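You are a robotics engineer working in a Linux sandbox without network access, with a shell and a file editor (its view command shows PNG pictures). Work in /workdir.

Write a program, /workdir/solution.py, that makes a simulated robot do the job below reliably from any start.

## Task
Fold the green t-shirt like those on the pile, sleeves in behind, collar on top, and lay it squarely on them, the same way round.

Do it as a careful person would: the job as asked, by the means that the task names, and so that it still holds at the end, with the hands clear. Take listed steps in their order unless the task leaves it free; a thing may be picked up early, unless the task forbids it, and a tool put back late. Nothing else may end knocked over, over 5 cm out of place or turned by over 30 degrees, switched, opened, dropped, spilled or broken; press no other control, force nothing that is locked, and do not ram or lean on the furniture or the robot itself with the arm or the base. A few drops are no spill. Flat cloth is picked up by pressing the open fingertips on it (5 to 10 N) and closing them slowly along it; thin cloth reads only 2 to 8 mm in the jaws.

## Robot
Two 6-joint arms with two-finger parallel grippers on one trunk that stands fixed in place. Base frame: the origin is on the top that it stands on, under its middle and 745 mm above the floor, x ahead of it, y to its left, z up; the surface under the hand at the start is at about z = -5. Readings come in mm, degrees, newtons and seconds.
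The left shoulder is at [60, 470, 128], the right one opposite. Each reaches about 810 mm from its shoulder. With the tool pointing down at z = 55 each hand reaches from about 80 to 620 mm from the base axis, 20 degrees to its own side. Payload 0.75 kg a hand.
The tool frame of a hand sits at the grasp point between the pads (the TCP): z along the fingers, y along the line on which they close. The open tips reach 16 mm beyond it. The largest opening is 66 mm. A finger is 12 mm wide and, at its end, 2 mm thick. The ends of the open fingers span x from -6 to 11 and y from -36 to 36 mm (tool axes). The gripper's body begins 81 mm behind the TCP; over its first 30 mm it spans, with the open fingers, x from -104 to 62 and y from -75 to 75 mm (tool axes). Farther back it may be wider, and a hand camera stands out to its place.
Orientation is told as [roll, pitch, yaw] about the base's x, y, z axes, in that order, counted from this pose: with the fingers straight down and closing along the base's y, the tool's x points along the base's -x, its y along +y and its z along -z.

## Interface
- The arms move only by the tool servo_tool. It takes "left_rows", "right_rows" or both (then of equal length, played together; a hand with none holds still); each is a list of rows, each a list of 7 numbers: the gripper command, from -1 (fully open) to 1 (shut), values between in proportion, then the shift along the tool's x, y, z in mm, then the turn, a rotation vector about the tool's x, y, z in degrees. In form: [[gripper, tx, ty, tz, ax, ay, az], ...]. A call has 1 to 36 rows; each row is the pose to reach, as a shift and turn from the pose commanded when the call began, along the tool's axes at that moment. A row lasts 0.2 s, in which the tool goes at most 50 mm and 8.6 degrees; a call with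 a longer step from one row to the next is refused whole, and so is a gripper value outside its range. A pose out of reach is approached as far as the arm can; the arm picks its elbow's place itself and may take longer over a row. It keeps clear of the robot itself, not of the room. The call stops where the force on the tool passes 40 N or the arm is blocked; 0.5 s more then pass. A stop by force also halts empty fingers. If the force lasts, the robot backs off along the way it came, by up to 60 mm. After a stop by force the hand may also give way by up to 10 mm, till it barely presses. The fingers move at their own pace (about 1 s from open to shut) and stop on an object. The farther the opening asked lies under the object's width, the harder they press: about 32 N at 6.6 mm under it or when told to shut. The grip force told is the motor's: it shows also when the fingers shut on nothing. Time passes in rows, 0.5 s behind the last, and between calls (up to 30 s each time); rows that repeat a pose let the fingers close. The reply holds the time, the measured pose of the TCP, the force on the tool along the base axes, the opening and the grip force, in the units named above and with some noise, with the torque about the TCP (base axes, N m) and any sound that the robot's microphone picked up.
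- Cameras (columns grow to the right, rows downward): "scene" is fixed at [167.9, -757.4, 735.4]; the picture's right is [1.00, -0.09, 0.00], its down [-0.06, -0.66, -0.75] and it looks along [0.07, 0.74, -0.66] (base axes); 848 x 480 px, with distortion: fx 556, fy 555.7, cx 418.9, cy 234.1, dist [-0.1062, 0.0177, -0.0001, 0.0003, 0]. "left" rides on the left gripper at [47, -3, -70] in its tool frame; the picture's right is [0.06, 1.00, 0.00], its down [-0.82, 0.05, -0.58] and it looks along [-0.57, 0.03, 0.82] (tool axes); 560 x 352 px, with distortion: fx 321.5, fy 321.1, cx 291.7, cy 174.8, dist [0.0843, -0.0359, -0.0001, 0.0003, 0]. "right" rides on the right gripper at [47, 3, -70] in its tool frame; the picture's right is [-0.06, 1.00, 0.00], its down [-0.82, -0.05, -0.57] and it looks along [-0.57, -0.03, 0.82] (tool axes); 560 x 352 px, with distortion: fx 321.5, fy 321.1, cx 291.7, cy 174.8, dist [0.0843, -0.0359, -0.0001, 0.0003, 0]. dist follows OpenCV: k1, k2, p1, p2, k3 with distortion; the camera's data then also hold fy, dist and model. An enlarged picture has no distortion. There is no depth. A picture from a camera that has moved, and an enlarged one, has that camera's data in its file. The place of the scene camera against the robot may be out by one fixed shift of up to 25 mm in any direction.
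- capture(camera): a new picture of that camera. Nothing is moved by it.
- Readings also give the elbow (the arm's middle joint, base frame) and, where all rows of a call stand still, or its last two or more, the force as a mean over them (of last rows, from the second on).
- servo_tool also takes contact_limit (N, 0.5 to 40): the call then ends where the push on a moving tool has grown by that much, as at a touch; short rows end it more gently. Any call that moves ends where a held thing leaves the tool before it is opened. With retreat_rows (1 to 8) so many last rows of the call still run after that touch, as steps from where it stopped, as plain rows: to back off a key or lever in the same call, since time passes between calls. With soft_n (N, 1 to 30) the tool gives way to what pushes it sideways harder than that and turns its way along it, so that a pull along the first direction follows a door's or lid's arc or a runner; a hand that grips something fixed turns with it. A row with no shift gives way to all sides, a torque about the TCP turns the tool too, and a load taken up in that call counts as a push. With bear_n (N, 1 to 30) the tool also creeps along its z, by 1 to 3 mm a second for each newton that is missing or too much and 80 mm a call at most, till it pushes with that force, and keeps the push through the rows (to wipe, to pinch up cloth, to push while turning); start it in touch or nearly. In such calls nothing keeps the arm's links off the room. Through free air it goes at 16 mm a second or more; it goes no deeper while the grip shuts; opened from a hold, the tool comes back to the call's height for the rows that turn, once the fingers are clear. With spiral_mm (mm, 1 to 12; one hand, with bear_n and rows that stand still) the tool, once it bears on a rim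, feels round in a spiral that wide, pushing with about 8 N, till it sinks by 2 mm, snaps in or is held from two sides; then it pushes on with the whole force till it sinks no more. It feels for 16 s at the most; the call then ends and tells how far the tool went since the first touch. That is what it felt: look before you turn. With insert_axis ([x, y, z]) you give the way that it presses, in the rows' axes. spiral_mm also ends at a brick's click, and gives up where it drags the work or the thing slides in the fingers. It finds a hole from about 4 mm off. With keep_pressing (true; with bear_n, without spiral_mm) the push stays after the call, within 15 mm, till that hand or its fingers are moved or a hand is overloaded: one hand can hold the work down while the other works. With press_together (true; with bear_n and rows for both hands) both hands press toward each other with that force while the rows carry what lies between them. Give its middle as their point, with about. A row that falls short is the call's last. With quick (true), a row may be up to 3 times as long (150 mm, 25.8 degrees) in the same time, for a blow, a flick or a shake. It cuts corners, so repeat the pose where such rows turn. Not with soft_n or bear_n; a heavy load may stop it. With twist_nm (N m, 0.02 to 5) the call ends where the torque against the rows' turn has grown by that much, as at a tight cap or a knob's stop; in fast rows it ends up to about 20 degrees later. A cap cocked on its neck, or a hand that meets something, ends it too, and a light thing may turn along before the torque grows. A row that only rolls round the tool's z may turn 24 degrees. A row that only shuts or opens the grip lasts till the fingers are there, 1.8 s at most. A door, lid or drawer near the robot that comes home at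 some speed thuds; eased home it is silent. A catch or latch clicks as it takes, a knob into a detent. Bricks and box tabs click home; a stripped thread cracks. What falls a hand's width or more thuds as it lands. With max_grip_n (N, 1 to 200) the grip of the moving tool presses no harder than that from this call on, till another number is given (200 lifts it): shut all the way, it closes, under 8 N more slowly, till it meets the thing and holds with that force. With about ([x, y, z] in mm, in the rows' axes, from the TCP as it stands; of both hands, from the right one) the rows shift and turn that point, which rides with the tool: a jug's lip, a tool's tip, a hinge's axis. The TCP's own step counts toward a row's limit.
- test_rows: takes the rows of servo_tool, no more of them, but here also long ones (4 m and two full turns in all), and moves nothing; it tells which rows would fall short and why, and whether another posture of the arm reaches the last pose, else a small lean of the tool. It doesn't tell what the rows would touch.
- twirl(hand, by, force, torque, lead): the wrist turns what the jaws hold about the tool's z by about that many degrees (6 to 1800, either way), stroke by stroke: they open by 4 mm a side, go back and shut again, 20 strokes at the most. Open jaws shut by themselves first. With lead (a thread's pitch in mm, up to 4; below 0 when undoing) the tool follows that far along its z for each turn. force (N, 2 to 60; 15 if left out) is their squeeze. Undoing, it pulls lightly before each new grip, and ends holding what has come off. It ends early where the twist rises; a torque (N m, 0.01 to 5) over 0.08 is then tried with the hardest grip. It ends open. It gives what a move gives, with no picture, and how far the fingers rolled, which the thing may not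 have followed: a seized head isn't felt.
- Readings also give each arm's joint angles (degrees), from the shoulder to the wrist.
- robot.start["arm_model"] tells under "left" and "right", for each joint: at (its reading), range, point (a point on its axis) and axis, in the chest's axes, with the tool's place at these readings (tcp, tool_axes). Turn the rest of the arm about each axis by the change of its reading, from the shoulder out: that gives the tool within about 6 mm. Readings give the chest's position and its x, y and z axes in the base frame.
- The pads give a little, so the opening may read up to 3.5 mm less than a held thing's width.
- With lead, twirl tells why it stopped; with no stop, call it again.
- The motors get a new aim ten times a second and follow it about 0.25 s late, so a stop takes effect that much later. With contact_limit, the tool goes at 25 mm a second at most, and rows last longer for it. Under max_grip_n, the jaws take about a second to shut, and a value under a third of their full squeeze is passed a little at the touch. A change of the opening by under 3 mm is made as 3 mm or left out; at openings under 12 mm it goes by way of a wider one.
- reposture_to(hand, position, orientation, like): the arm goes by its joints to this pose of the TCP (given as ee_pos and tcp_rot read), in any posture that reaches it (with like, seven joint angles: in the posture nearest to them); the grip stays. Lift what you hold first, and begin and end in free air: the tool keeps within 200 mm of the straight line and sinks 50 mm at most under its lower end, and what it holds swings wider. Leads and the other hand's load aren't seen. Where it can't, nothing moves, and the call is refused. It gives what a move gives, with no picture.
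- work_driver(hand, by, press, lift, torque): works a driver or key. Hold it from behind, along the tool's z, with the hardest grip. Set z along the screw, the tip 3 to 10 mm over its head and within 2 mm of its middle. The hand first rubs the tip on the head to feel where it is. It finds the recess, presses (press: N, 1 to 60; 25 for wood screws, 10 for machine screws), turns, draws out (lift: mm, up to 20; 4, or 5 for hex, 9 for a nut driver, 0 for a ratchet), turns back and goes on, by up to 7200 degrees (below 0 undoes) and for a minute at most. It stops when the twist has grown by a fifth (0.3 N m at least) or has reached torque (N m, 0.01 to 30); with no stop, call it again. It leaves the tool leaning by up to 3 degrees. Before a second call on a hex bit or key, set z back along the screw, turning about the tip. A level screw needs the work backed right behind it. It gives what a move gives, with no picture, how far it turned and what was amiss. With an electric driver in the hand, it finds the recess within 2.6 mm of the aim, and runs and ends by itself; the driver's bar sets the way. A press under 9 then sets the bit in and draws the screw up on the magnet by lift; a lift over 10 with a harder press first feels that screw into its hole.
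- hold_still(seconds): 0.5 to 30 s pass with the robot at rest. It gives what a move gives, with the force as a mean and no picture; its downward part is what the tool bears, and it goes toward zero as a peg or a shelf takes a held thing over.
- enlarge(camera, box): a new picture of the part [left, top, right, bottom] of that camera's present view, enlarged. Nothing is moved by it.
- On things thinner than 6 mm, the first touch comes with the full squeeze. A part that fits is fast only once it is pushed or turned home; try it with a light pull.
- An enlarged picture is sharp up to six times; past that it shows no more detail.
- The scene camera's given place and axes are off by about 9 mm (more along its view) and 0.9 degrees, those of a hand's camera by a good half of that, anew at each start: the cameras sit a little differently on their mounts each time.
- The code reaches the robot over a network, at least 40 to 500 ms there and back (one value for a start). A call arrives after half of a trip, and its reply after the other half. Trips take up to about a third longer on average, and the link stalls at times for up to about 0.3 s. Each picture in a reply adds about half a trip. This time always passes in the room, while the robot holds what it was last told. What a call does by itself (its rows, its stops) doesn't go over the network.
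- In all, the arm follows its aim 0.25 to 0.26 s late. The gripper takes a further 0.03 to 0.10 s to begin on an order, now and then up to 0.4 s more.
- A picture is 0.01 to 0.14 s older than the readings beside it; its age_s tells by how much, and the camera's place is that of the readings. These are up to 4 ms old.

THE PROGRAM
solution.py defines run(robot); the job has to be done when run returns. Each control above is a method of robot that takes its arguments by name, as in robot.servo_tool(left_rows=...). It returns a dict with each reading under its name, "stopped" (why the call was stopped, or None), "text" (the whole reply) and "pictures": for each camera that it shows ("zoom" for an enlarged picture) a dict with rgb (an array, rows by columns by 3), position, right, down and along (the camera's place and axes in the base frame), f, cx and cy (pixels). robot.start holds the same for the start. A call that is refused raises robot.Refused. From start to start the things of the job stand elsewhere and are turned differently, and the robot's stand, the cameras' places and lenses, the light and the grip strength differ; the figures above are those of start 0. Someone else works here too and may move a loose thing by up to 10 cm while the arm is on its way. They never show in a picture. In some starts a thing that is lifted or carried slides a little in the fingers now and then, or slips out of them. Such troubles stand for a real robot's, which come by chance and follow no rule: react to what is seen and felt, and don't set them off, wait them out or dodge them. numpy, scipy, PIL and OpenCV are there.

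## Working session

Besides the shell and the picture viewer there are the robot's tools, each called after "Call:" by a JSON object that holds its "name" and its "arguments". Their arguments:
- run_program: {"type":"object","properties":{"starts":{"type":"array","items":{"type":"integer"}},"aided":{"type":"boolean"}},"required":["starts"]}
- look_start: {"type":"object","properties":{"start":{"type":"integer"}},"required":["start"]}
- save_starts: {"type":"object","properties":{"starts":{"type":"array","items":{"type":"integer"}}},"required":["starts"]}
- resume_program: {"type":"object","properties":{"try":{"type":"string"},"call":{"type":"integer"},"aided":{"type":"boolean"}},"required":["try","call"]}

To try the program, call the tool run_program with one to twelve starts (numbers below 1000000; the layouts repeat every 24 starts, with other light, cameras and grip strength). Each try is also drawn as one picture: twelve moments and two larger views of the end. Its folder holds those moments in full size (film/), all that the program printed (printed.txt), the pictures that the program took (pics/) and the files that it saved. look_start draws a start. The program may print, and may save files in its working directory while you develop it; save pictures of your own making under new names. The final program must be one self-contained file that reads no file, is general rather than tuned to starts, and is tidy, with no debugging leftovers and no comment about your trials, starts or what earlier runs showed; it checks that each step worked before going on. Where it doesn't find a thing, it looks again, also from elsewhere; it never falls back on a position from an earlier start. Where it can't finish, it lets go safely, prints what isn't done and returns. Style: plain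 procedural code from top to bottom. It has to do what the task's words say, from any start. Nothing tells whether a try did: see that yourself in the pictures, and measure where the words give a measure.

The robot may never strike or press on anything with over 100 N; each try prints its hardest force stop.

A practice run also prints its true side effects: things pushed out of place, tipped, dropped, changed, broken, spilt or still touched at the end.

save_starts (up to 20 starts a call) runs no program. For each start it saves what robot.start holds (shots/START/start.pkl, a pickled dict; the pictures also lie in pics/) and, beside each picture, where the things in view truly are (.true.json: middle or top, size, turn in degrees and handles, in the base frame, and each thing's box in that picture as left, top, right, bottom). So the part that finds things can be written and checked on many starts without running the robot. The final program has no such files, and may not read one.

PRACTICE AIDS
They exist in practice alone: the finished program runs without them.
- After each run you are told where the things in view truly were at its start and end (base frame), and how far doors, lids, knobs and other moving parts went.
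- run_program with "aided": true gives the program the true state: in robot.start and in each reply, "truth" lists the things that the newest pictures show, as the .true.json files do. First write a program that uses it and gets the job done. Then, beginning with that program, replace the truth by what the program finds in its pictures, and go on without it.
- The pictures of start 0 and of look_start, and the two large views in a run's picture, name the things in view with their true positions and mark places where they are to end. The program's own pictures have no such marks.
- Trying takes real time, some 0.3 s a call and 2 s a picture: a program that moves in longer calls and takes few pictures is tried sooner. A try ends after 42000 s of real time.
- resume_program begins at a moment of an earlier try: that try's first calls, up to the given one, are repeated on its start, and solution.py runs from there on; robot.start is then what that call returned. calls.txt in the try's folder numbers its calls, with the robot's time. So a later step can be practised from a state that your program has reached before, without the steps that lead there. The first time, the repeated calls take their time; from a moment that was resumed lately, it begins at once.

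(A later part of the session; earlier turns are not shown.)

```bash
cd /workdir && cat src/f_carry.py src/g_shirt.py
```

```text
# ---------------------------------------------------------------- pinching and carrying
# A pose is [x, y, height, line, lean x, lean y]: where the fingertips are over the table, the bearing of the
# line on which they close, and by how many degrees the fingers point away from straight down.

TIP = np.array([2.5, 0.0, 16.0])
UP = np.array([0, 0, 1.0, 0, 0, 0])
HOVER = 70.0
LEANS = np.array([(0, 0)] + [lean * heading(way) for lean in (10, 20, 30, 40, 55, 70, 85) for way in range(0, 360, 30)])


def posture(hand, pose):
    axes = rot_by([pose[5], -pose[4], 0]) @ rot_z(pose[3] - 90) @ DOWN
    return solve(hand, above(pose, pose[2]) - axes @ TIP, axes)


def is_clear(hand, poses):
    postures = [posture(hand, pose) for pose in poses]
    return (all(q is not None for q in postures) and np.abs(np.diff(postures, axis=0)).max(initial=0) < 60
            and all(clearance(hand, q) > 8 for q in postures))


def give(hand, pose):
    """How far below the table the hand has to aim to press on it with a few newtons."""
    return norm(pose[:2] - SHOULDER[hand][:2]) / 115


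def grasp_at(place, line, slack=15, opening=40, height=0, lean=(0, 0)):
    """A pinch along a line, give or take some degrees, with the fingers leaning as nearly as they can as asked."""
    height += PILE_HEIGHT * over_pile(place)
    return {"place": place, "line": line, "slack": slack, "opening": opening, "height": height, "lean": np.array(lean)}


def pinch_poses(hand, grasp):
    """The few best poses in which a hand can do a pinch."""
    if hand not in grasp:
        poses = []
        for turn, lean, flip in itertools.product(range(-grasp["slack"], grasp["slack"] + 1, 15), range(-40, 41, 10), (0, 180)):
            line = grasp["line"] + turn + flip
            pose = np.r_[grasp["place"], grasp["height"] + arm[hand]["touch"] + abs(lean) / 7, line, lean * heading(line + 90)]
            poses.append((round(1.3 * abs(turn) + norm(pose[4:] - grasp["lean"])), pose))
        grasp[hand] = list(itertools.islice((pose for _, pose in sorted(poses, key=lambda choice: choice[0])
                                             if is_clear(hand, [pose - give(hand, pose) * UP, pose + HOVER * UP])), 3))
    return grasp[hand]


def poses_along(hand, pose, stops):
    """Poses for stops, or None. The hand keeps its lean against the cloth as far as its reach allows.

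    A stop is (x, y, height, turn since the pinch), and may end with a lean to add.
    """
    poses = [pose]
    for stop in stops:
        line = pose[3] + stop[3]
        wanted = placed(pose[4:], stop[4:] or 0, stop[3])
        last = seen_from(placed(poses[-1][4:], 0, line - poses[-1][3]), wanted, line)
        for change in LEANS[np.argsort(norm(LEANS * [1, 1.5]) + 0.5 * norm(LEANS - last))]:
            goal = np.r_[stop[:3], line, placed(change, wanted, line)]
            if is_clear(hand, [goal]) and is_clear(hand, np.linspace(poses[-1], goal, 7)):
                poses.append(goal)
                break
        else:
            return None
    return poses


def rows_through(poses, paces, calm=0):
    """Postures, one a row, that take the hands through their poses together, or None.

    The first legs, so many as are to be calm, are smoothed over one swing of hanging cloth, so that it ends at rest.
    """
    changes = np.diff(list(poses.values()), axis=1)
    counts = np.maximum(norm(changes[..., :3]) / paces, norm(changes[..., 3:]) / (0.2 * np.array(paces) + 2)).max(axis=0)
    rows = {}
    for hand, way in poses.items():
        legs = [np.linspace(a, b, int(count) + 2)[1:] for a, b, count in zip(way, way[1:], counts)]
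        if calm:
            legs[:calm] = [ndimage.uniform_filter1d(np.vstack([way[0], *legs[:calm], way[calm], way[calm]]), 5, 0, mode="nearest")]
        rows[hand] = [posture(hand, pose) for pose in np.vstack(legs)]
    if any(q is None for way in rows.values() for q in way):
        return None
    return rows if len(rows) == 1 or gap_between(rows) > 8 else None


def gap_between(rows):
    return min(gap(arm_balls("left", a), arm_balls("right", b)) for a, b in zip(rows["left"], rows["right"]))


def passes_mast(poses):
    """Whether cloth that hangs from the hands, and between them, gets past the mast on their way."""
    ways = [np.vstack([np.linspace(a, b, 8) for a, b in zip(way[1:], way[2:])]) for way in poses.values()]
    cloth = np.linspace(ways[0], ways[-1], 12).reshape(-1, 1, 6)
    lower = MAST_BALLS[:, 2] < cloth[..., 2]
    return not np.any(lower & (norm(cloth[..., :2] - MAST_BALLS[:, :2]) < MAST_BALLS[:, 3] + 15))


def twist_in(way, stops):
    """By how much, at most, a hand's lean differs from what its stops ask for."""
    return max(norm(pose[4:] - placed(way[0][4:], stop[4:] or 0, stop[3])) for pose, stop in zip(way[1:], stops))


def plan_carry(grasps, stops, paces, calm=0):
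    """How the hands pinch and carry cloth through stops, at so many mm a row to each. None if they cannot."""
    choices = []
    for hand, grasp in grasps.items():
        x, y, height, turn, *lean = stops[hand][-1]
        away = (*np.subtract((x, y), lean or 0), height + HOVER, turn, *lean)
        ways = filter(None, (poses_along(hand, pose, stops[hand] + [away]) for pose in pinch_poses(hand, grasp)))
        choices.append(sorted(((twist_in(way, stops[hand]), way) for way in ways), key=lambda choice: round(choice[0] / 15)))
        if not choices[-1]:
            return None
    for choice in itertools.product(*choices):
        twists, ways = zip(*choice)
        poses = dict(zip(grasps, ways))
        legs = {"carry": ({hand: way[:-1] for hand, way in poses.items()}, paces, calm),
                "away": ({hand: way[-2:] for hand, way in poses.items()}, (45,)),
                "down": ({hand: [way[0] + rise * UP for rise in (HOVER, HOVER, 9, -give(hand, way[0]))]
                          for hand, way in poses.items()}, (40, 31, 8))}
        plan = passes_mast(poses) and {name: rows_through(*leg) for name, leg in legs.items()}
        if plan and all(plan.values()):
            return dict(plan, grasps=grasps, poses=poses, twist=max(twists))
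    return None


def play(rows, opening, **options):
    return drive({hand: [(q, opening) for q in way] for hand, way in rows.items()}, **options)


def let_go(hands):
    """Open the fingers where they are, rise and draw the arms in."""
    play({hand: [arm[hand]["q"]] for hand in hands}, OPEN)
    for hand in hands:
        tcp, axes = tool_pose(hand, arm[hand]["q"])
        q = solve(hand, tcp + [0, 0, 40] - 30 * axes[:, 2], axes)
        if q is not None and tcp[2] < world["table"] + 100:
            play({hand: joint_steps(arm[hand]["q"], q)}, OPEN)
        tuck(hand)


def tip_height(hand):
    tcp, axes = tool_pose(hand, true_joints(hand))
    return (tcp + axes @ TIP)[2] - world["table"]


def pinch(plan, opening):
    """Set the open fingertips down on the cloth, press with a few newtons and shut them. True if all hold cloth."""
    drive({hand: [(q, opening) for q in way[1:]] for hand, way in plan["down"].items()})
    for press in (1.0, -0.5):
        rows = {}
        for hand, way in plan["poses"].items():
            q = posture(hand, way[0] + UP * (tip_height(hand) - press * give(hand, way[0]) - way[0][2]))
            rows[hand] = [(arm[hand]["q"] if q is None else q, width) for width in (reading(hand, "width").clip(0, OPEN), SHUT)]
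        if drive(rows):
            for hand, way in plan["poses"].items():
                arm[hand]["touch"] = np.clip(arm[hand]["touch"] + np.clip((tip_height(hand) - way[0][2]) / 2, -3, 1.5), -4, 10)
            return all(reading(hand, "width") > 0.6 for hand in rows)
    return False


def carry_out(plan):
    """Pinch, carry and let go. True if the cloth stayed in the fingers all the way."""
    hands = list(plan["grasps"])
    opening = max(grasp["opening"] for grasp in plan["grasps"].values())
    log("PLAN", *[f"{h[0]} {w[0]} -> {w[-2]}" for h, w in plan["poses"].items()])  #DBG
    if len(hands) == 1:
        tuck(OTHER[hands[0]])
    done = (all(go_to(hand, plan["down"][hand][0], opening, make_room=hand == hands[0]) for hand in hands)
            and pinch(plan, opening) and play(plan["carry"], SHUT, quick=True)
            and all(reading(hand, "width") > 0.3 for hand in hands))
    if done and drive({hand: [(q, 26) for q in [arm[hand]["q"]] + way] for hand, way in plan["away"].items()}, quick=True):
        for hand in hands:
            tuck(hand)
    else:
        let_go(hands)
    return done


# ---------------------------------------------------------------- seeing the shirt

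def look_at(place, shift=(0, 0), height=500):
    """A list with a picture from over a place, by whichever hand gets there."""
    for hand in sorted(HANDS, key=lambda hand: norm(place - SHOULDER[hand][:2])):
        tuck(OTHER[hand])
        pictures = look_from(hand, above(place + shift, height), above(place), np.copysign(150, arm[hand]["q"][5]))
        if pictures:
            return pictures
    return []


def outline_of(mask):
    contours = cv2.findContours(mask.astype(np.uint8), cv2.RETR_EXTERNAL, cv2.CHAIN_APPROX_NONE)[0]
    return max(contours, key=len)[:, 0, ::-1] * CELL - EXTENT


def cloth_pixels(picture):
    """One where a picture shows green cloth or its print, zero elsewhere, and a half where it is too dark to tell."""
    green = ndimage.binary_fill_holes(greenness(picture["rgb"]) > 0.15)
    light = cv2.GaussianBlur(picture["rgb"][..., 0], (0, 0), 0.8)
    return np.maximum(green, 0.49 * (light < 0.25 * np.percentile(light, 90))).astype(np.float32)


def from_above(pictures, height):
    """Cloth and colours on a level, each cell as it shows from most nearly overhead, and how often it shows."""
    total, weights, count = 0, 1e-12, 0
    for picture in pictures:
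        if height not in picture:
            layers, shown = on_map(picture, np.dstack([cloth_pixels(picture), picture["rgb"]]), above(GRID, height))
            eye = camera_pose(picture)[0]
            picture[height] = layers, (shown / (1 + (norm(GRID - eye[:2]) / (0.2 * eye[2])) ** 2) ** 4).astype(np.float32)
        layers, weight = picture[height]
        total, weights, count = total + layers * weight[..., None], weights + weight, count + (weight > 0)
    layers = total / weights[..., None]
    return layers[..., 0] > 0.5, layers[..., 1:], count


def print_pose(printed, colours):
    """The middle of the three eggs on the shirt and the way to its collar, or None if they do not all show."""
    depth, eggs = cv2.GaussianBlur(distance_to(~printed), (0, 0), 2), []
    for _ in range(3):
        if depth.max() < 6:
            return None
        distance = norm(GRID - GRID.reshape(-1, 2)[depth.argmax()])
        egg = printed & (distance < 20)
        red, _, blue = colours[egg].mean(axis=0)
        eggs.append((blue / red, *GRID[egg].mean(axis=0)))
        depth[distance < 28] = 0
    orange, white, blue = np.array(sorted(eggs))[:, 1:]
    if 60 < norm(blue - orange) < 100 and norm(orange + blue - 2 * white) < 22:
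        return white, bearing(blue - orange) + 90
    return None


def shirt_in(pictures):
    """The shirt on the table as some pictures show it, or None, and how many of them show each cell."""
    cloth, colours, count = from_above(pictures, 4)
    mask = without_specks(cloth & world["top"] & ~pile_cells(8), 3)
    mask = ndimage.binary_fill_holes(~without_specks(~largest_part(mask), 5))
    if mask.sum() * CELL ** 2 < 12000:
        return None, count
    inner = distance_to(~mask) > 6
    printed = inner & (colours[..., 0] > 1.45 * np.median(colours[inner, 0]))
    return {"mask": mask, "outline": outline_of(mask), "middle": GRID[mask].mean(axis=0), "outside": distance_to(mask),
            "area": mask.sum() * CELL ** 2, "print": GRID[printed], "eggs": print_pose(printed, colours), "light": colours[..., 1]}, count


def see_shirt(near):
    """Look at the shirt from several places, till all of its outline has shown twice."""
    pictures, target, shirt = [], near, None
    for k in range(9):
        pictures += look_at(target, 70 * heading(137 * k), 520 - 40 * (k % 3))
        if not pictures:
            continue
        shirt, count = shirt_in(pictures)
        missing = world["top"] & ((shirt["outside"] < 12) & (count < 2) if shirt else (norm(GRID) < 650) & (count == 0))
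        if shirt and k >= 2 and missing.sum() * CELL ** 2 < 300 * (k - 1):
            break
        target = GRID[largest_part(missing)].mean(axis=0) if missing.any() else shirt["middle"] if shirt else near
    if shirt is None:
        raise Trouble("the shirt is not to be seen on the table")
    save_state("shirt", shirt=dict(shirt, pictures=pictures, outside=None, light=None))  #DBG
    return shirt


# ---------------------------------------------------------------- the shirt's pattern
# In the pattern x runs from the hem to the collar. A fold is (bearing, distance): what lies beyond that line is
# turned over. A lie is [x, y, angle] of the pattern on the table, followed by its folds.

HEM, ARMPIT, CUFF, SLEEVE_TIP, SEAM, NECK, COLLAR = HALF_PATTERN = np.array(
    [[0, 158], [243, 158], [234, 197], [315, 237], [378, 147], [411, 67], [426, 52]], float)
MIRROR = np.array([1, -1])
PATTERN = np.vstack([HALF_PATTERN, [417, 0], HALF_PATTERN[::-1] * MIRROR])
BODY = PATTERN[np.abs(PATTERN[:, 1]) <= HEM[1]]
EGGS = np.array([263.0, 0.0])
PRINT = EGGS + ([[x, y] for x in (-15, 0, 15) for y in (-41, 0, 41)] + [[50, y] for y in (-55, -20, 20, 55)])
BEND = 14.0  # the length of cloth that a fold takes up
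SIDE_FOLD = 74.0  # from the middle line to the pinches for a side's fold, which comes to lie a little farther out
TOP_LENGTH = 230.0  # from the points of the collar to the last fold


def turned_over(points, fold):
    out = heading(fold[0])
    beyond = np.maximum(points @ out - fold[1], 0)[..., None]
    return points - (2 * beyond - np.minimum(beyond, BEND)) * out


def on_table(points, lie):
    """Where points of the pattern have got to."""
    for fold in lie[3:].reshape(-1, 2):
        points = turned_over(points, fold)
    return placed(points, lie[:2], lie[2])


def cut(polygon, beyond):
    """The part of a polygon in which a linear measure, given at its corners, is above zero."""
    corners = []
    for i in range(len(polygon)):
        if (beyond[i - 1] > 0) != (beyond[i] > 0):
            corners.append(polygon[i] + (polygon[i - 1] - polygon[i]) * beyond[i] / (beyond[i] - beyond[i - 1]))
        if beyond[i] > 0:
            corners.append(polygon[i])
    return np.reshape(corners, (-1, 2))


def layers_of(lie, pattern=PATTERN):
    """The flat pieces between the folds, as polygons on the table."""
    layers = [pattern]
    for fold in lie[3:].reshape(-1, 2):
        pieces = [cut(layer, side * (layer @ heading(fold[0]) - fold[1] - bend))
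                  for side, bend in ((-1, 0), (1, BEND)) for layer in layers]
        layers = [turned_over(piece, fold) for piece in pieces if len(piece)]
    return [placed(layer, lie[:2], lie[2]).astype(np.float32) for layer in layers]


def inside(polygon, points):
    return np.array([cv2.pointPolygonTest(polygon, point, True) for point in np.reshape(points, (-1, 2)).tolist()])


def rim_of(polygon, step):
    return np.vstack([np.linspace(a, b, int(norm(b - a) / step) + 1, endpoint=False)
                      for a, b in zip(polygon, np.roll(polygon, -1, axis=0))])


def refined(shirt, lie, sleeves=1.0):
    """The lie near a given one that fits the shirt's outline best, and by how much it misses on average.

    Cloth that is missing from the sleeves counts with the weight given.
    """
    outline, rim = shirt["outline"][::len(shirt["outline"]) // 90], rim_of(PATTERN, 35)
    weights = np.where(np.abs(rim[:, 1]) > HEM[1], sleeves, 1.0)

    def misfit(x):
        whole, body = (np.max([inside(layer, outline) for layer in layers_of(x, part)], axis=0) for part in (PATTERN, BODY))
        beyond = ndimage.map_coordinates(shirt["outside"], (on_table(rim, x).T + EXTENT) / CELL, float, order=1)
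        return np.r_[sleeves * whole + (1 - sleeves) * np.clip(0, body, whole), weights * beyond, 0.01 * (x - lie)]

    fit = least_squares(lambda x: misfit(lie + x - 1000), np.full(len(lie), 1000.0), diff_step=2e-4, loss="soft_l1",
                        f_scale=4, max_nfev=25, ftol=1e-3)
    return lie + fit.x - 1000, np.abs(fit.fun[:-len(lie)]).sum() / len(outline)


def profile(points, middle):
    """How far points reach from a middle in 72 directions."""
    return ((points - middle) @ np.array([heading(angle) for angle in range(0, 360, 5)]).T).max(axis=0)


def fit_one_fold(shirt):
    """The lie with one fold that explains the shirt's outline best, and by how much it misses."""
    def middle(points):
        moments = cv2.moments(cv2.convexHull(points.astype(np.float32)))
        return np.array([moments["m10"], moments["m01"]]) / moments["m00"]

    seen, guesses = profile(shirt["outline"], middle(shirt["outline"])), []
    for angle, depth in itertools.product(range(0, 360, 10), range(0, 260, 25)):
        fold = [angle, (PATTERN @ heading(angle)).max() - depth]
        corners = np.vstack(layers_of(np.r_[0, 0, 0, fold]))
        own = profile(corners, middle(corners))
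        errors = [norm(np.roll(own, k) - seen) for k in range(72)]
        turn = 5 * np.argmin(errors)
        guesses.append((min(errors), np.r_[placed(-middle(corners), middle(shirt["outline"]), turn), turn, fold]))
    tried = []
    for _, lie in sorted(guesses, key=lambda guess: guess[0]):
        if len(tried) < 14 and all(np.abs(wrap(lie[2:4] - other[2:4])).max() > 22 for other in tried):
            tried.append(lie)
    return min((refined(shirt, lie) for lie in tried), key=lambda fit: fit[1])


def recognise(shirt):
    """The lie, flat or with one fold, that explains the outline. None if there is none, or if the print tells it."""
    if shirt["area"] > 113000:
        if shirt["eggs"]:
            return None
        lie, miss = min((refined(shirt, np.r_[placed((-215, 0), shirt["middle"], turn), turn], 0.1)
                         for turn in range(0, 360, 45)), key=lambda fit: fit[1])
        log("FIT flat", lie, miss)  #DBG
        if miss < 14:
            return lie
    if shirt["area"] > 78000:
        lie, miss = fit_one_fold(shirt)
        log("FIT", lie, miss)  #DBG
        if miss < 11:
            return lie
    return None


def corners_of(shirt):
    return cv2.approxPolyDP(cv2.convexHull(shirt["outline"].astype(np.float32)), 6, True)[:, 0].astype(float)


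def find_hem(shirt):
    """The ends of the straight edge that looks most like the hem, or None."""
    found = []
    for ends in map(np.array, itertools.permutations(corners_of(shirt), 2)):
        length, edge = norm(ends[1] - ends[0]), np.linspace(*ends, 15)
        x, y = seen_from(shirt["outline"], edge[7], bearing(ends[1] - ends[0])).T
        bend = max(-y.min(), at(shirt["outside"], edge).max())
        if 235 < length < 335 and bend < 24:
            blunt = max(np.abs(x[y < 70]).max() - length / 2 - 10, 0)
            near_print = max(190 - np.median(norm(shirt["print"] - edge[7])), 0) if len(shirt["print"]) > 60 else 0
            found.append((abs(length - 305) / 2 + bend + blunt + near_print, ends))
    doubt, ends = min(found, key=lambda item: item[0], default=(np.inf, None))
    DBG["doubt"] = doubt  #DBG
    return ends if doubt < 50 else None


def lies_face_up(shirt, lie):
    """Whether the front is uppermost in the part of the shirt that is not turned over."""
    spots = on_table(PRINT, lie)
    shows = np.array([(norm(shirt["print"] - spot) < 20).sum() > 12 for spot in spots])
    layers = layers_of(lie)
    if len(layers) == 1:
        return shows.mean() > 0.3
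    light = np.log(shirt["light"] + 5).astype(np.float32)
    creases = cv2.dilate(cv2.morphologyEx(light, cv2.MORPH_BLACKHAT, np.ones((7, 7))), np.ones((11, 11)))
    turned = PRINT @ heading(lie[3]) > lie[4]
    scores = {}
    for top in (0, 1):
        rim = rim_of(layers[top], 8)
        rim = rim[inside(layers[1 - top], rim) > 20]
        open_to_view = (turned == top) | (inside(layers[top], spots) < 0)
        for up in (False, True):
            expected = open_to_view & (turned != up)
            scores[up, top] = (10 * np.median(at(creases, rim)) if len(rim) else 0) - (expected != shows).sum()
    log("face", scores)  #DBG
    return max(scores, key=scores.get)[0]
```

```bash
cd /workdir && cat src/h_spread.py src/i_fold.py
```

```text
# ---------------------------------------------------------------- spreading the shirt out

def ease(hand, points):
    """Zero where a hand reaches the table at ease, and ever less the more it has to stretch or draw in."""
    distance = norm(points - SHOULDER[hand][:2])
    return -np.maximum(0, np.maximum(distance - 590, 2 * (260 - distance))) ** 2 / 300


def ease_for_both(left, right):
    return ease("left", left) + ease("right", right) - 0.2 * np.maximum(0, 40 + right[..., 1] - left[..., 1])


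def either_way(first, second):
    return [(first, second), (second, first)]


def sites(shape, reach):
    """Scores, places and angles at which a shape fits on the table and is in reach, the best first."""
    footprint = np.vstack([rim_of(shape, 60), rim_of((shape + shape.mean(axis=0)) / 2, 90)])
    room = np.minimum(depth_in(world["top"] & ~pile_cells(5)), 50)
    lattice = GRID[::10, ::10][world["top"][::10, ::10]]
    found = []
    for angle in range(0, 360, 10):
        fit = at(room, lattice[:, None] + placed(footprint, 0, angle))
        score = fit.mean(axis=1) + 0.6 * fit.min(axis=1) + reach(lambda point: lattice + placed(point, 0, angle))
        found.append(np.c_[score, lattice, np.full(len(lattice), angle)])
    found = np.vstack(found)
    for _ in range(50):
        score, *origin, angle = found[found[:, 0].argmax()]
        if score > -40:
            yield score, np.array(origin), angle
        found = found[(norm(found[:, 1:3] - origin) > 35) | (np.abs(wrap(found[:, 3] - angle)) > 15)]


def edge_grasp(shirt, point, inset=15, line=None):
    """A pinch just inside a point of the shirt's outline, along a line or else inward."""
    cloth = GRID[shirt["mask"]]
    inward = unit(cloth[norm(cloth - point) < 45].mean(axis=0) - point)
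    return grasp_at(point + inset * inward, bearing(inward) if line is None else line, 90)


def corner_near(shirt, place, outward, within=45):
    """The point of the outline, near a place, that reaches farthest in a direction."""
    outline = shirt["outline"]
    distances = norm(outline - place)
    return outline[np.argmax(outline @ unit(outward) - 0.3 * distances - 5 * np.maximum(distances - within, 0))]


def hang_by_one(shirt, corner):
    """A plan to lift the shirt by one place till it hangs free, and to trail it out on the table."""
    length = 500
    grasp = edge_grasp(shirt, corner)
    shape = np.array([(0, 20), (-420, 105), (-length, 90), (-length, -90), (-420, -105), (0, -20)])
    for hand in sorted(HANDS, key=lambda hand: norm(corner - SHOULDER[hand][:2])):
        if not pinch_poses(hand, grasp):
            continue
        for _, end, angle in sites(shape, lambda put: ease(hand, put((0, 0))) + ease(hand, put((-length, 0)))
                                   + ease(OTHER[hand], put((30 - length, 0)))):
            begin = placed((-length - 10, 0), end, angle)
            turn = wrap(angle - bearing(corner - grasp["place"]))
            stops = [(*grasp["place"], 60, 0), (*(0.6 * grasp["place"] + 0.4 * begin), 330, 0.4 * turn),
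                     (*begin, length + 30, turn), (*(begin + end) / 2, length / 2 + 20, turn), (*end, 12, turn)]
            plan = plan_carry({hand: grasp}, {hand: stops}, (35, 80, 80, 50, 50), 3)
            if plan:
                return dict(plan, trail=angle, middle=(begin + end) / 2)
    return None


def trailing(depth, drag=30):
    """The way (ahead, height, backward lean) of hands that lay out hanging cloth of some depth behind them."""
    return [(-depth - drag, depth + 25, 0), (-(depth + drag) / 2, depth / 2 + 15, 0), (0, 12, 0)]


def stops_on(way, end, angle, turn=0):
    return [(*(end + ahead * heading(angle)), height, turn, *(-lean * heading(angle))) for ahead, height, lean in way]


def lay_at(grasps, ends, turn, angle, way, pace):
    """A plan for the hands to lift cloth, turn it and follow a way, which leads along a bearing to their ends."""
    places = np.array([grasp["place"] for grasp in grasps.values()])
    begins, top, middle = ends + way[0][0] * heading(angle), way[0][1] + 7, places.mean(axis=0)
    swung = [placed(places - middle, middle + share * (begins.mean(axis=0) - middle), share * turn) for share in (0.2, 0.6)]
    stops = {hand: [(*places[i], 60, 0), (*swung[0][i], 0.8 * top, 0.2 * turn), (*swung[1][i], top + 10, 0.6 * turn),
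                    (*begins[i], top, turn)] + stops_on(way, ends[i], angle, turn) for i, hand in enumerate(grasps)}
    return plan_carry(grasps, stops, [35, 1.5 * pace, 1.5 * pace, 1.2 * pace, 8] + [pace] * (len(way) - 1), 4)


def hang_by_two(grasps, width, shape, way, later, sides=(1, -1), pace=50, twist=60):
    """A plan to lift the shirt by two places, stretch it between them and lay it out on the table along a way.

    The shape that it takes lies behind the grasps (x below zero), which end at y = +-width / 2. Later lists choices
    of places, given likewise, for the hands' next pinch; one should come to lie in reach. A side of -1 mirrors it all.
    """
    rear = min(stop[0] for stop in way)
    options = []
    for hands, side in itertools.product((HANDS, HANDS[::-1]), sides):
        ends = np.array([(0, side * width / 2), (0, -side * width / 2)])

        def reach(put):
            now = sum(ease(hand, put(end)) + ease(hand, put(end + (rear, 0))) for hand, end in zip(hands, ends))
            return now + 2 * np.max([ease_for_both(*map(put, np.multiply(pair, (1, side)))) for pair in later], axis=0)

        if all(pinch_poses(hand, grasp) for hand, grasp in zip(hands, grasps)):
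            across = bearing(grasps[0]["place"] - grasps[1]["place"]) - 90 * side
            options += [(score, origin, angle, wrap(angle - across), hands, ends)
                        for score, origin, angle in sites(shape * [1, side], reach) if abs(wrap(angle - across)) < 135]
    for score, origin, angle, turn, hands, ends in sorted(options, key=lambda option: DICE.uniform(0, 4) - option[0])[:50]:
        plan = lay_at(dict(zip(hands, grasps)), placed(ends, origin, angle), turn, angle, way, pace)
        if plan and plan["twist"] < twist:
            return dict(plan, middle=origin + shape[:, 0].mean() * heading(angle), score=score)
    return None


def stretch_out(shirt, trail):
    """A plan for a shirt that has been trailed out along a bearing: take it by both ends, or else by the far one."""
    outline = shirt["outline"]
    held = outline[np.argmax(outline @ heading(trail))]
    far = outline[np.argmax(norm(outline - held))]
    log("LENGTH", norm(far - held))  #DBG
    grasps = [edge_grasp(shirt, end) for end in (held, far)]
    width = norm(grasps[0]["place"] - grasps[1]["place"])
    shape = np.array([(0, width / 2), (-290, width / 4), (-290, -width / 4), (0, -width / 2)])
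    return (width > 410 and hang_by_two(grasps, width, shape, trailing(280), either_way((-200, 100), (-200, -100)))
            or hang_by_one(shirt, far))


def lay_flat(grasps, pair, side):
    """A plan to lay the shirt flat by grasps at two points of its pattern, named clockwise. Side -1 turns it over."""
    def local(points):
        return seen_from(points, pair.mean(axis=0), bearing(pair[0] - pair[1]) - 90)

    shape = local(BODY if pair[0, 0] == pair[1, 0] else PATTERN)
    later = [choice for y in (-SIDE_FOLD, SIDE_FOLD) for choice in either_way(*local([(10, y), (395, y)]))]
    return hang_by_two(grasps, norm(pair[0] - pair[1]) - (10 if pair[0, 0] > SEAM[0] else 28), shape,
                       trailing(-shape[:, 0].min() - 15), later, [side])


def lay_by(shirt, places, pair, side):
    """A plan to lay the shirt flat by two places on its outline, which are two given points of its pattern."""
    line, inset = bearing(places[0] - places[1]), 12 if pair[0, 0] > SEAM[0] else 16
    return lay_flat([edge_grasp(shirt, place, inset, line) for place in places], pair, side)


def open_places(shirt, lie, pair):
    """Where two points of the pattern are on the shirt's outline, if both lie open there."""
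    layers, places = layers_of(lie), on_table(pair, lie)
    for point, place in zip(pair, places):
        if sum(inside(layer, place)[0] > -12 for layer in layers) > 1 and abs(point @ heading(lie[3]) - lie[4]) > 50:
            return None
    if pair[0, 0] > SEAM[0]:
        found = np.array([corner_near(shirt, place, (0, 0)) for place in places])
        neck_shows = at(shirt["outside"], on_table(np.array([NECK, NECK * MIRROR]), lie)).max() < 14
        return found if neck_shows and norm(found - places).max() < 22 else None
    found = np.array([corner_near(shirt, place, place - shirt["middle"]) for place in places])
    return found if norm(found - places).max() < 55 and abs(norm(found[0] - found[1]) - norm(places[0] - places[1])) < 55 else None


def lays_from(shirt, lie, face_up):
    """Plans to lay a shirt whose lie is known flat, face up if that can be done."""
    shoulder = (NECK + SEAM) / 2
    pairs = [((shoulder, shoulder * MIRROR), 60), ((HEM * MIRROR, HEM), 50), ((HEM, SLEEVE_TIP), 0),
             ((SLEEVE_TIP * MIRROR, HEM * MIRROR), 0), ((NECK, NECK * MIRROR), -20)]
    choices = [(open_places(shirt, lie, np.array(pair)), np.array(pair), merit) for pair, merit in pairs]
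    for side in (1, -1) if face_up else (-1, 1):
        plans = [(lay_by(shirt, places, pair, side), merit) for places, pair, merit in choices if places is not None]
        log("OPTIONS up", face_up, "over", side < 0, {m: p and round(p["score"]) for p, m in plans})  #DBG
        for plan, _ in sorted((item for item in plans if item[0]), key=lambda item: DICE.uniform(0, 25) - item[0]["score"] - item[1]):
            DBG["name"] = {60: "shoulders", -20: "collar", 50: "hems", 0: "side"}[_]  #DBG
            yield plan


def ways_to_flatten(shirt):
    """Plans to lay the shirt flat by places that its outline, its print or its hem tell."""
    lie = recognise(shirt)
    if lie is not None:
        yield from lays_from(shirt, lie, lies_face_up(shirt, lie))
    if shirt["eggs"]:
        yield from lays_from(shirt, np.r_[placed(-EGGS, *shirt["eggs"]), shirt["eggs"][1]], True)
    hem = find_hem(shirt)
    if hem is not None:
        face_down = shirt["area"] > 100000 and len(shirt["print"]) < 60
        for side in (-1, 1) if face_down else (1, -1):
            DBG["name"] = f"hemfind{side}"  #DBG
            yield lay_by(shirt, hem[::-1], np.array([HEM * MIRROR, HEM]), side)


def ways_to_shake_out(shirt):
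    """Plans to hang the shirt from one of the places that stick out most."""
    for corner in sorted(corners_of(shirt), key=lambda corner: DICE.uniform(0, 12) - norm(corner - shirt["middle"])):
        yield hang_by_one(shirt, corner)


# ---------------------------------------------------------------- folding

def extent(shirt, origin, angle, y=0.0, band=8.0):
    """From where to where the shirt reaches along a line that runs at y beside an axis."""
    local = seen_from(GRID[shirt["mask"]], origin, angle)
    along = local[np.abs(local[:, 1] - y) <= band, 0]
    return np.array([along.min(), along.max()]) if len(along) else np.zeros(2)


def sides_at(shirt, origin, angle, x):
    """From where to where the shirt reaches across an axis."""
    return extent(shirt, origin, angle + 90, -x)


def box(rear, front, half_width):
    return np.array([(front, half_width), (rear, half_width), (rear, -half_width), (front, -half_width)])


def fold_sides(shirt):
    """A plan to fold both sides behind a shirt that lies flat and face up.

    The hands lift it by the line of one fold, so that this side falls behind. They lay down the other sleeve and
    side, then go back over them with the front.
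    """
    origin, angle = shirt["eggs"]
    hem = sides_at(shirt, origin, angle, -200)
    angle -= np.degrees(hem.mean() / 200) * (0.8 if np.ptp(hem) > 295 else 0.3)
    way = [(-22, 318, 0), (-114, 220, 0), (-166, 166, 0), (-90, 100, 0.4 * TILT), (-30, 42, TILT), (0, 16, TILT)]
    plans = []
    for side in (1, -1):
        bottom, top = extent(shirt, origin, angle, side * SIDE_FOLD, 4)
        log("CHORD", side, bottom, top, hem)  #DBG
        if bottom < -240 and 132 < top < 175 and (side * hem).max() > 125:
            grasps = [grasp_at(placed((x, side * SIDE_FOLD), origin, angle), angle + 90) for x in (bottom + 16, top - 16)]
            plans.append(hang_by_two(grasps, top - bottom - 30, box(-165, 20, 220), way,
                                     [((-15, -65), (-135, -65))[::side]], [side], 35, 35))
    return max(filter(None, plans), key=lambda plan: plan["score"], default=None)


def measure(shirt):
    """The middle line of a shirt whose sides are folded in, with its ends and its width. None if it is not neat."""
    if not shirt["eggs"] or shirt["area"] > 95000:
        return None
    origin, angle = shirt["eggs"]
    bottom, top = extent(shirt, origin, angle, 0, 70)
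    places = np.linspace(max(bottom + 25, -190), 115, 12)
    edges = np.array([sides_at(shirt, origin, angle, x) for x in places])
    slope, offset = np.polyfit(places, edges.mean(axis=1), 1)
    widths = np.ptp(edges, axis=1)
    log("MEASURE", round(bottom), round(top), "offset", np.array([offset, offset + 150 * slope]), widths.round())  #DBG
    if top < 140 or max(abs(offset), abs(offset + 150 * slope)) > 30 or np.abs(widths - (170 if bottom < -150 else 190)).max() > (30 if bottom < -150 else 45):
        return None
    return {"origin": placed((0, offset), origin, angle), "angle": angle + np.degrees(slope), "bottom": bottom, "top": top,
            "width": np.median(widths)}


def fold_in_half(shirt, strip):
    """A plan to lift the strip by the line of its last fold till the hem hangs free, and to lay it back over the hem."""
    origin, angle, x = strip["origin"], strip["angle"], strip["top"] - TOP_LENGTH
    ys = sides_at(shirt, origin, angle, x) + (24, -24)
    grasps = [grasp_at(placed((x, y), origin, angle), angle, 15, 44, 2, placed((0, -30 * np.sign(y)), 0, angle)) for y in ys]
    way = WAY
    plans = [plan_carry(dict(zip(hands, grasps)), {hand: stops_on(way, grasp["place"], angle + 180) for hand, grasp in zip(hands, grasps)},
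                        PACES) for hands in (HANDS, HANDS[::-1])]
    plan = min(filter(None, plans), key=lambda plan: plan["twist"] - 2 * gap_between(plan["carry"]), default=None)
    log("GAPS", [p and (p["twist"], gap_between(p["carry"])) for p in plans])  #DBG
    return plan and dict(plan, middle=placed((x + 100 - way[-1][0], 0), origin, angle))


def track(begin, goals, last_angle):
    """Steps (x, y, angle) of a folded shirt's pivot as it is drawn fold first to goals, and turned on the spot."""
    steps = [begin]
    for goal in [*goals, None]:
        *place, angle = steps[-1]
        turn = wrap((last_angle if goal is None else bearing(place - goal)) - angle)
        steps += list(np.linspace(steps[-1], (*place, angle + turn), int(abs(turn) / 15) + 2)[1:])
        if goal is not None:
            steps += list(np.linspace(steps[-1], (*goal, angle + turn), int(norm(goal - place) / 75) + 2)[1:])
    return np.array(steps)


def swept(steps, points):
    """Where points, given from the pivot, are at each step."""
    turned = np.exp(1j * np.radians(steps[:, 2:])) * (np.reshape(points, (-1, 2)) @ [1, 1j])
    return steps[:, None, :2] + np.dstack([turned.real, turned.imag])


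def draw_along(shirt, steps, hand):
    """A plan to draw the folded shirt along a track by its leading edge, with the rest of it sliding behind."""
    edge = extent(shirt, steps[0, :2], steps[0, 2], 0, 6)[0]
    way = swept(steps, (edge + INSET, 0))[:, 0]
    heights = LOW + np.interp(at(distance_to(pile_cells(0)), way), (50, 130), (PILE_HEIGHT + CLIMB, 0))
    grasp = grasp_at(swept(steps, (edge + 12, 0))[0, 0], steps[0, 2], 15, GAPE, 2)
    short = SHORT * (heights - LOW) / (PILE_HEIGHT + CLIMB)
    stops = [(*place, height, angle - steps[0, 2]) for place, height, angle in zip(way + short[:, None] * (steps[:, :2] - way) / -(edge + INSET), heights, steps[:, 2])]
    stops.append((*way[-1], LOW + PILE_HEIGHT * over_pile(steps[-1, :2]), stops[-1][3]))
    return plan_carry({hand: grasp}, {hand: stops}, [45] * len(stops))


def haul(shirt, packet, slant, goal, hands=HANDS[::-1], via=()):
    middle = placed(((packet["bottom"] + packet["top"] - 8) / 2, 0), packet["origin"], packet["angle"])
    begin = np.r_[middle + PIVOT * heading(packet["angle"] + slant), packet["angle"] + slant]
    steps = track(begin, [*via, goal[0] + PIVOT * heading(goal[1] + slant)], goal[1] + slant)
    log("TRACK", slant, *steps[[0, -1]], steps[:, 2].round())  #DBG
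    plan = next(filter(None, (draw_along(shirt, steps, hand) for hand in hands)), None)
    return plan and dict(plan, middle=goal[0], steps=steps)
```

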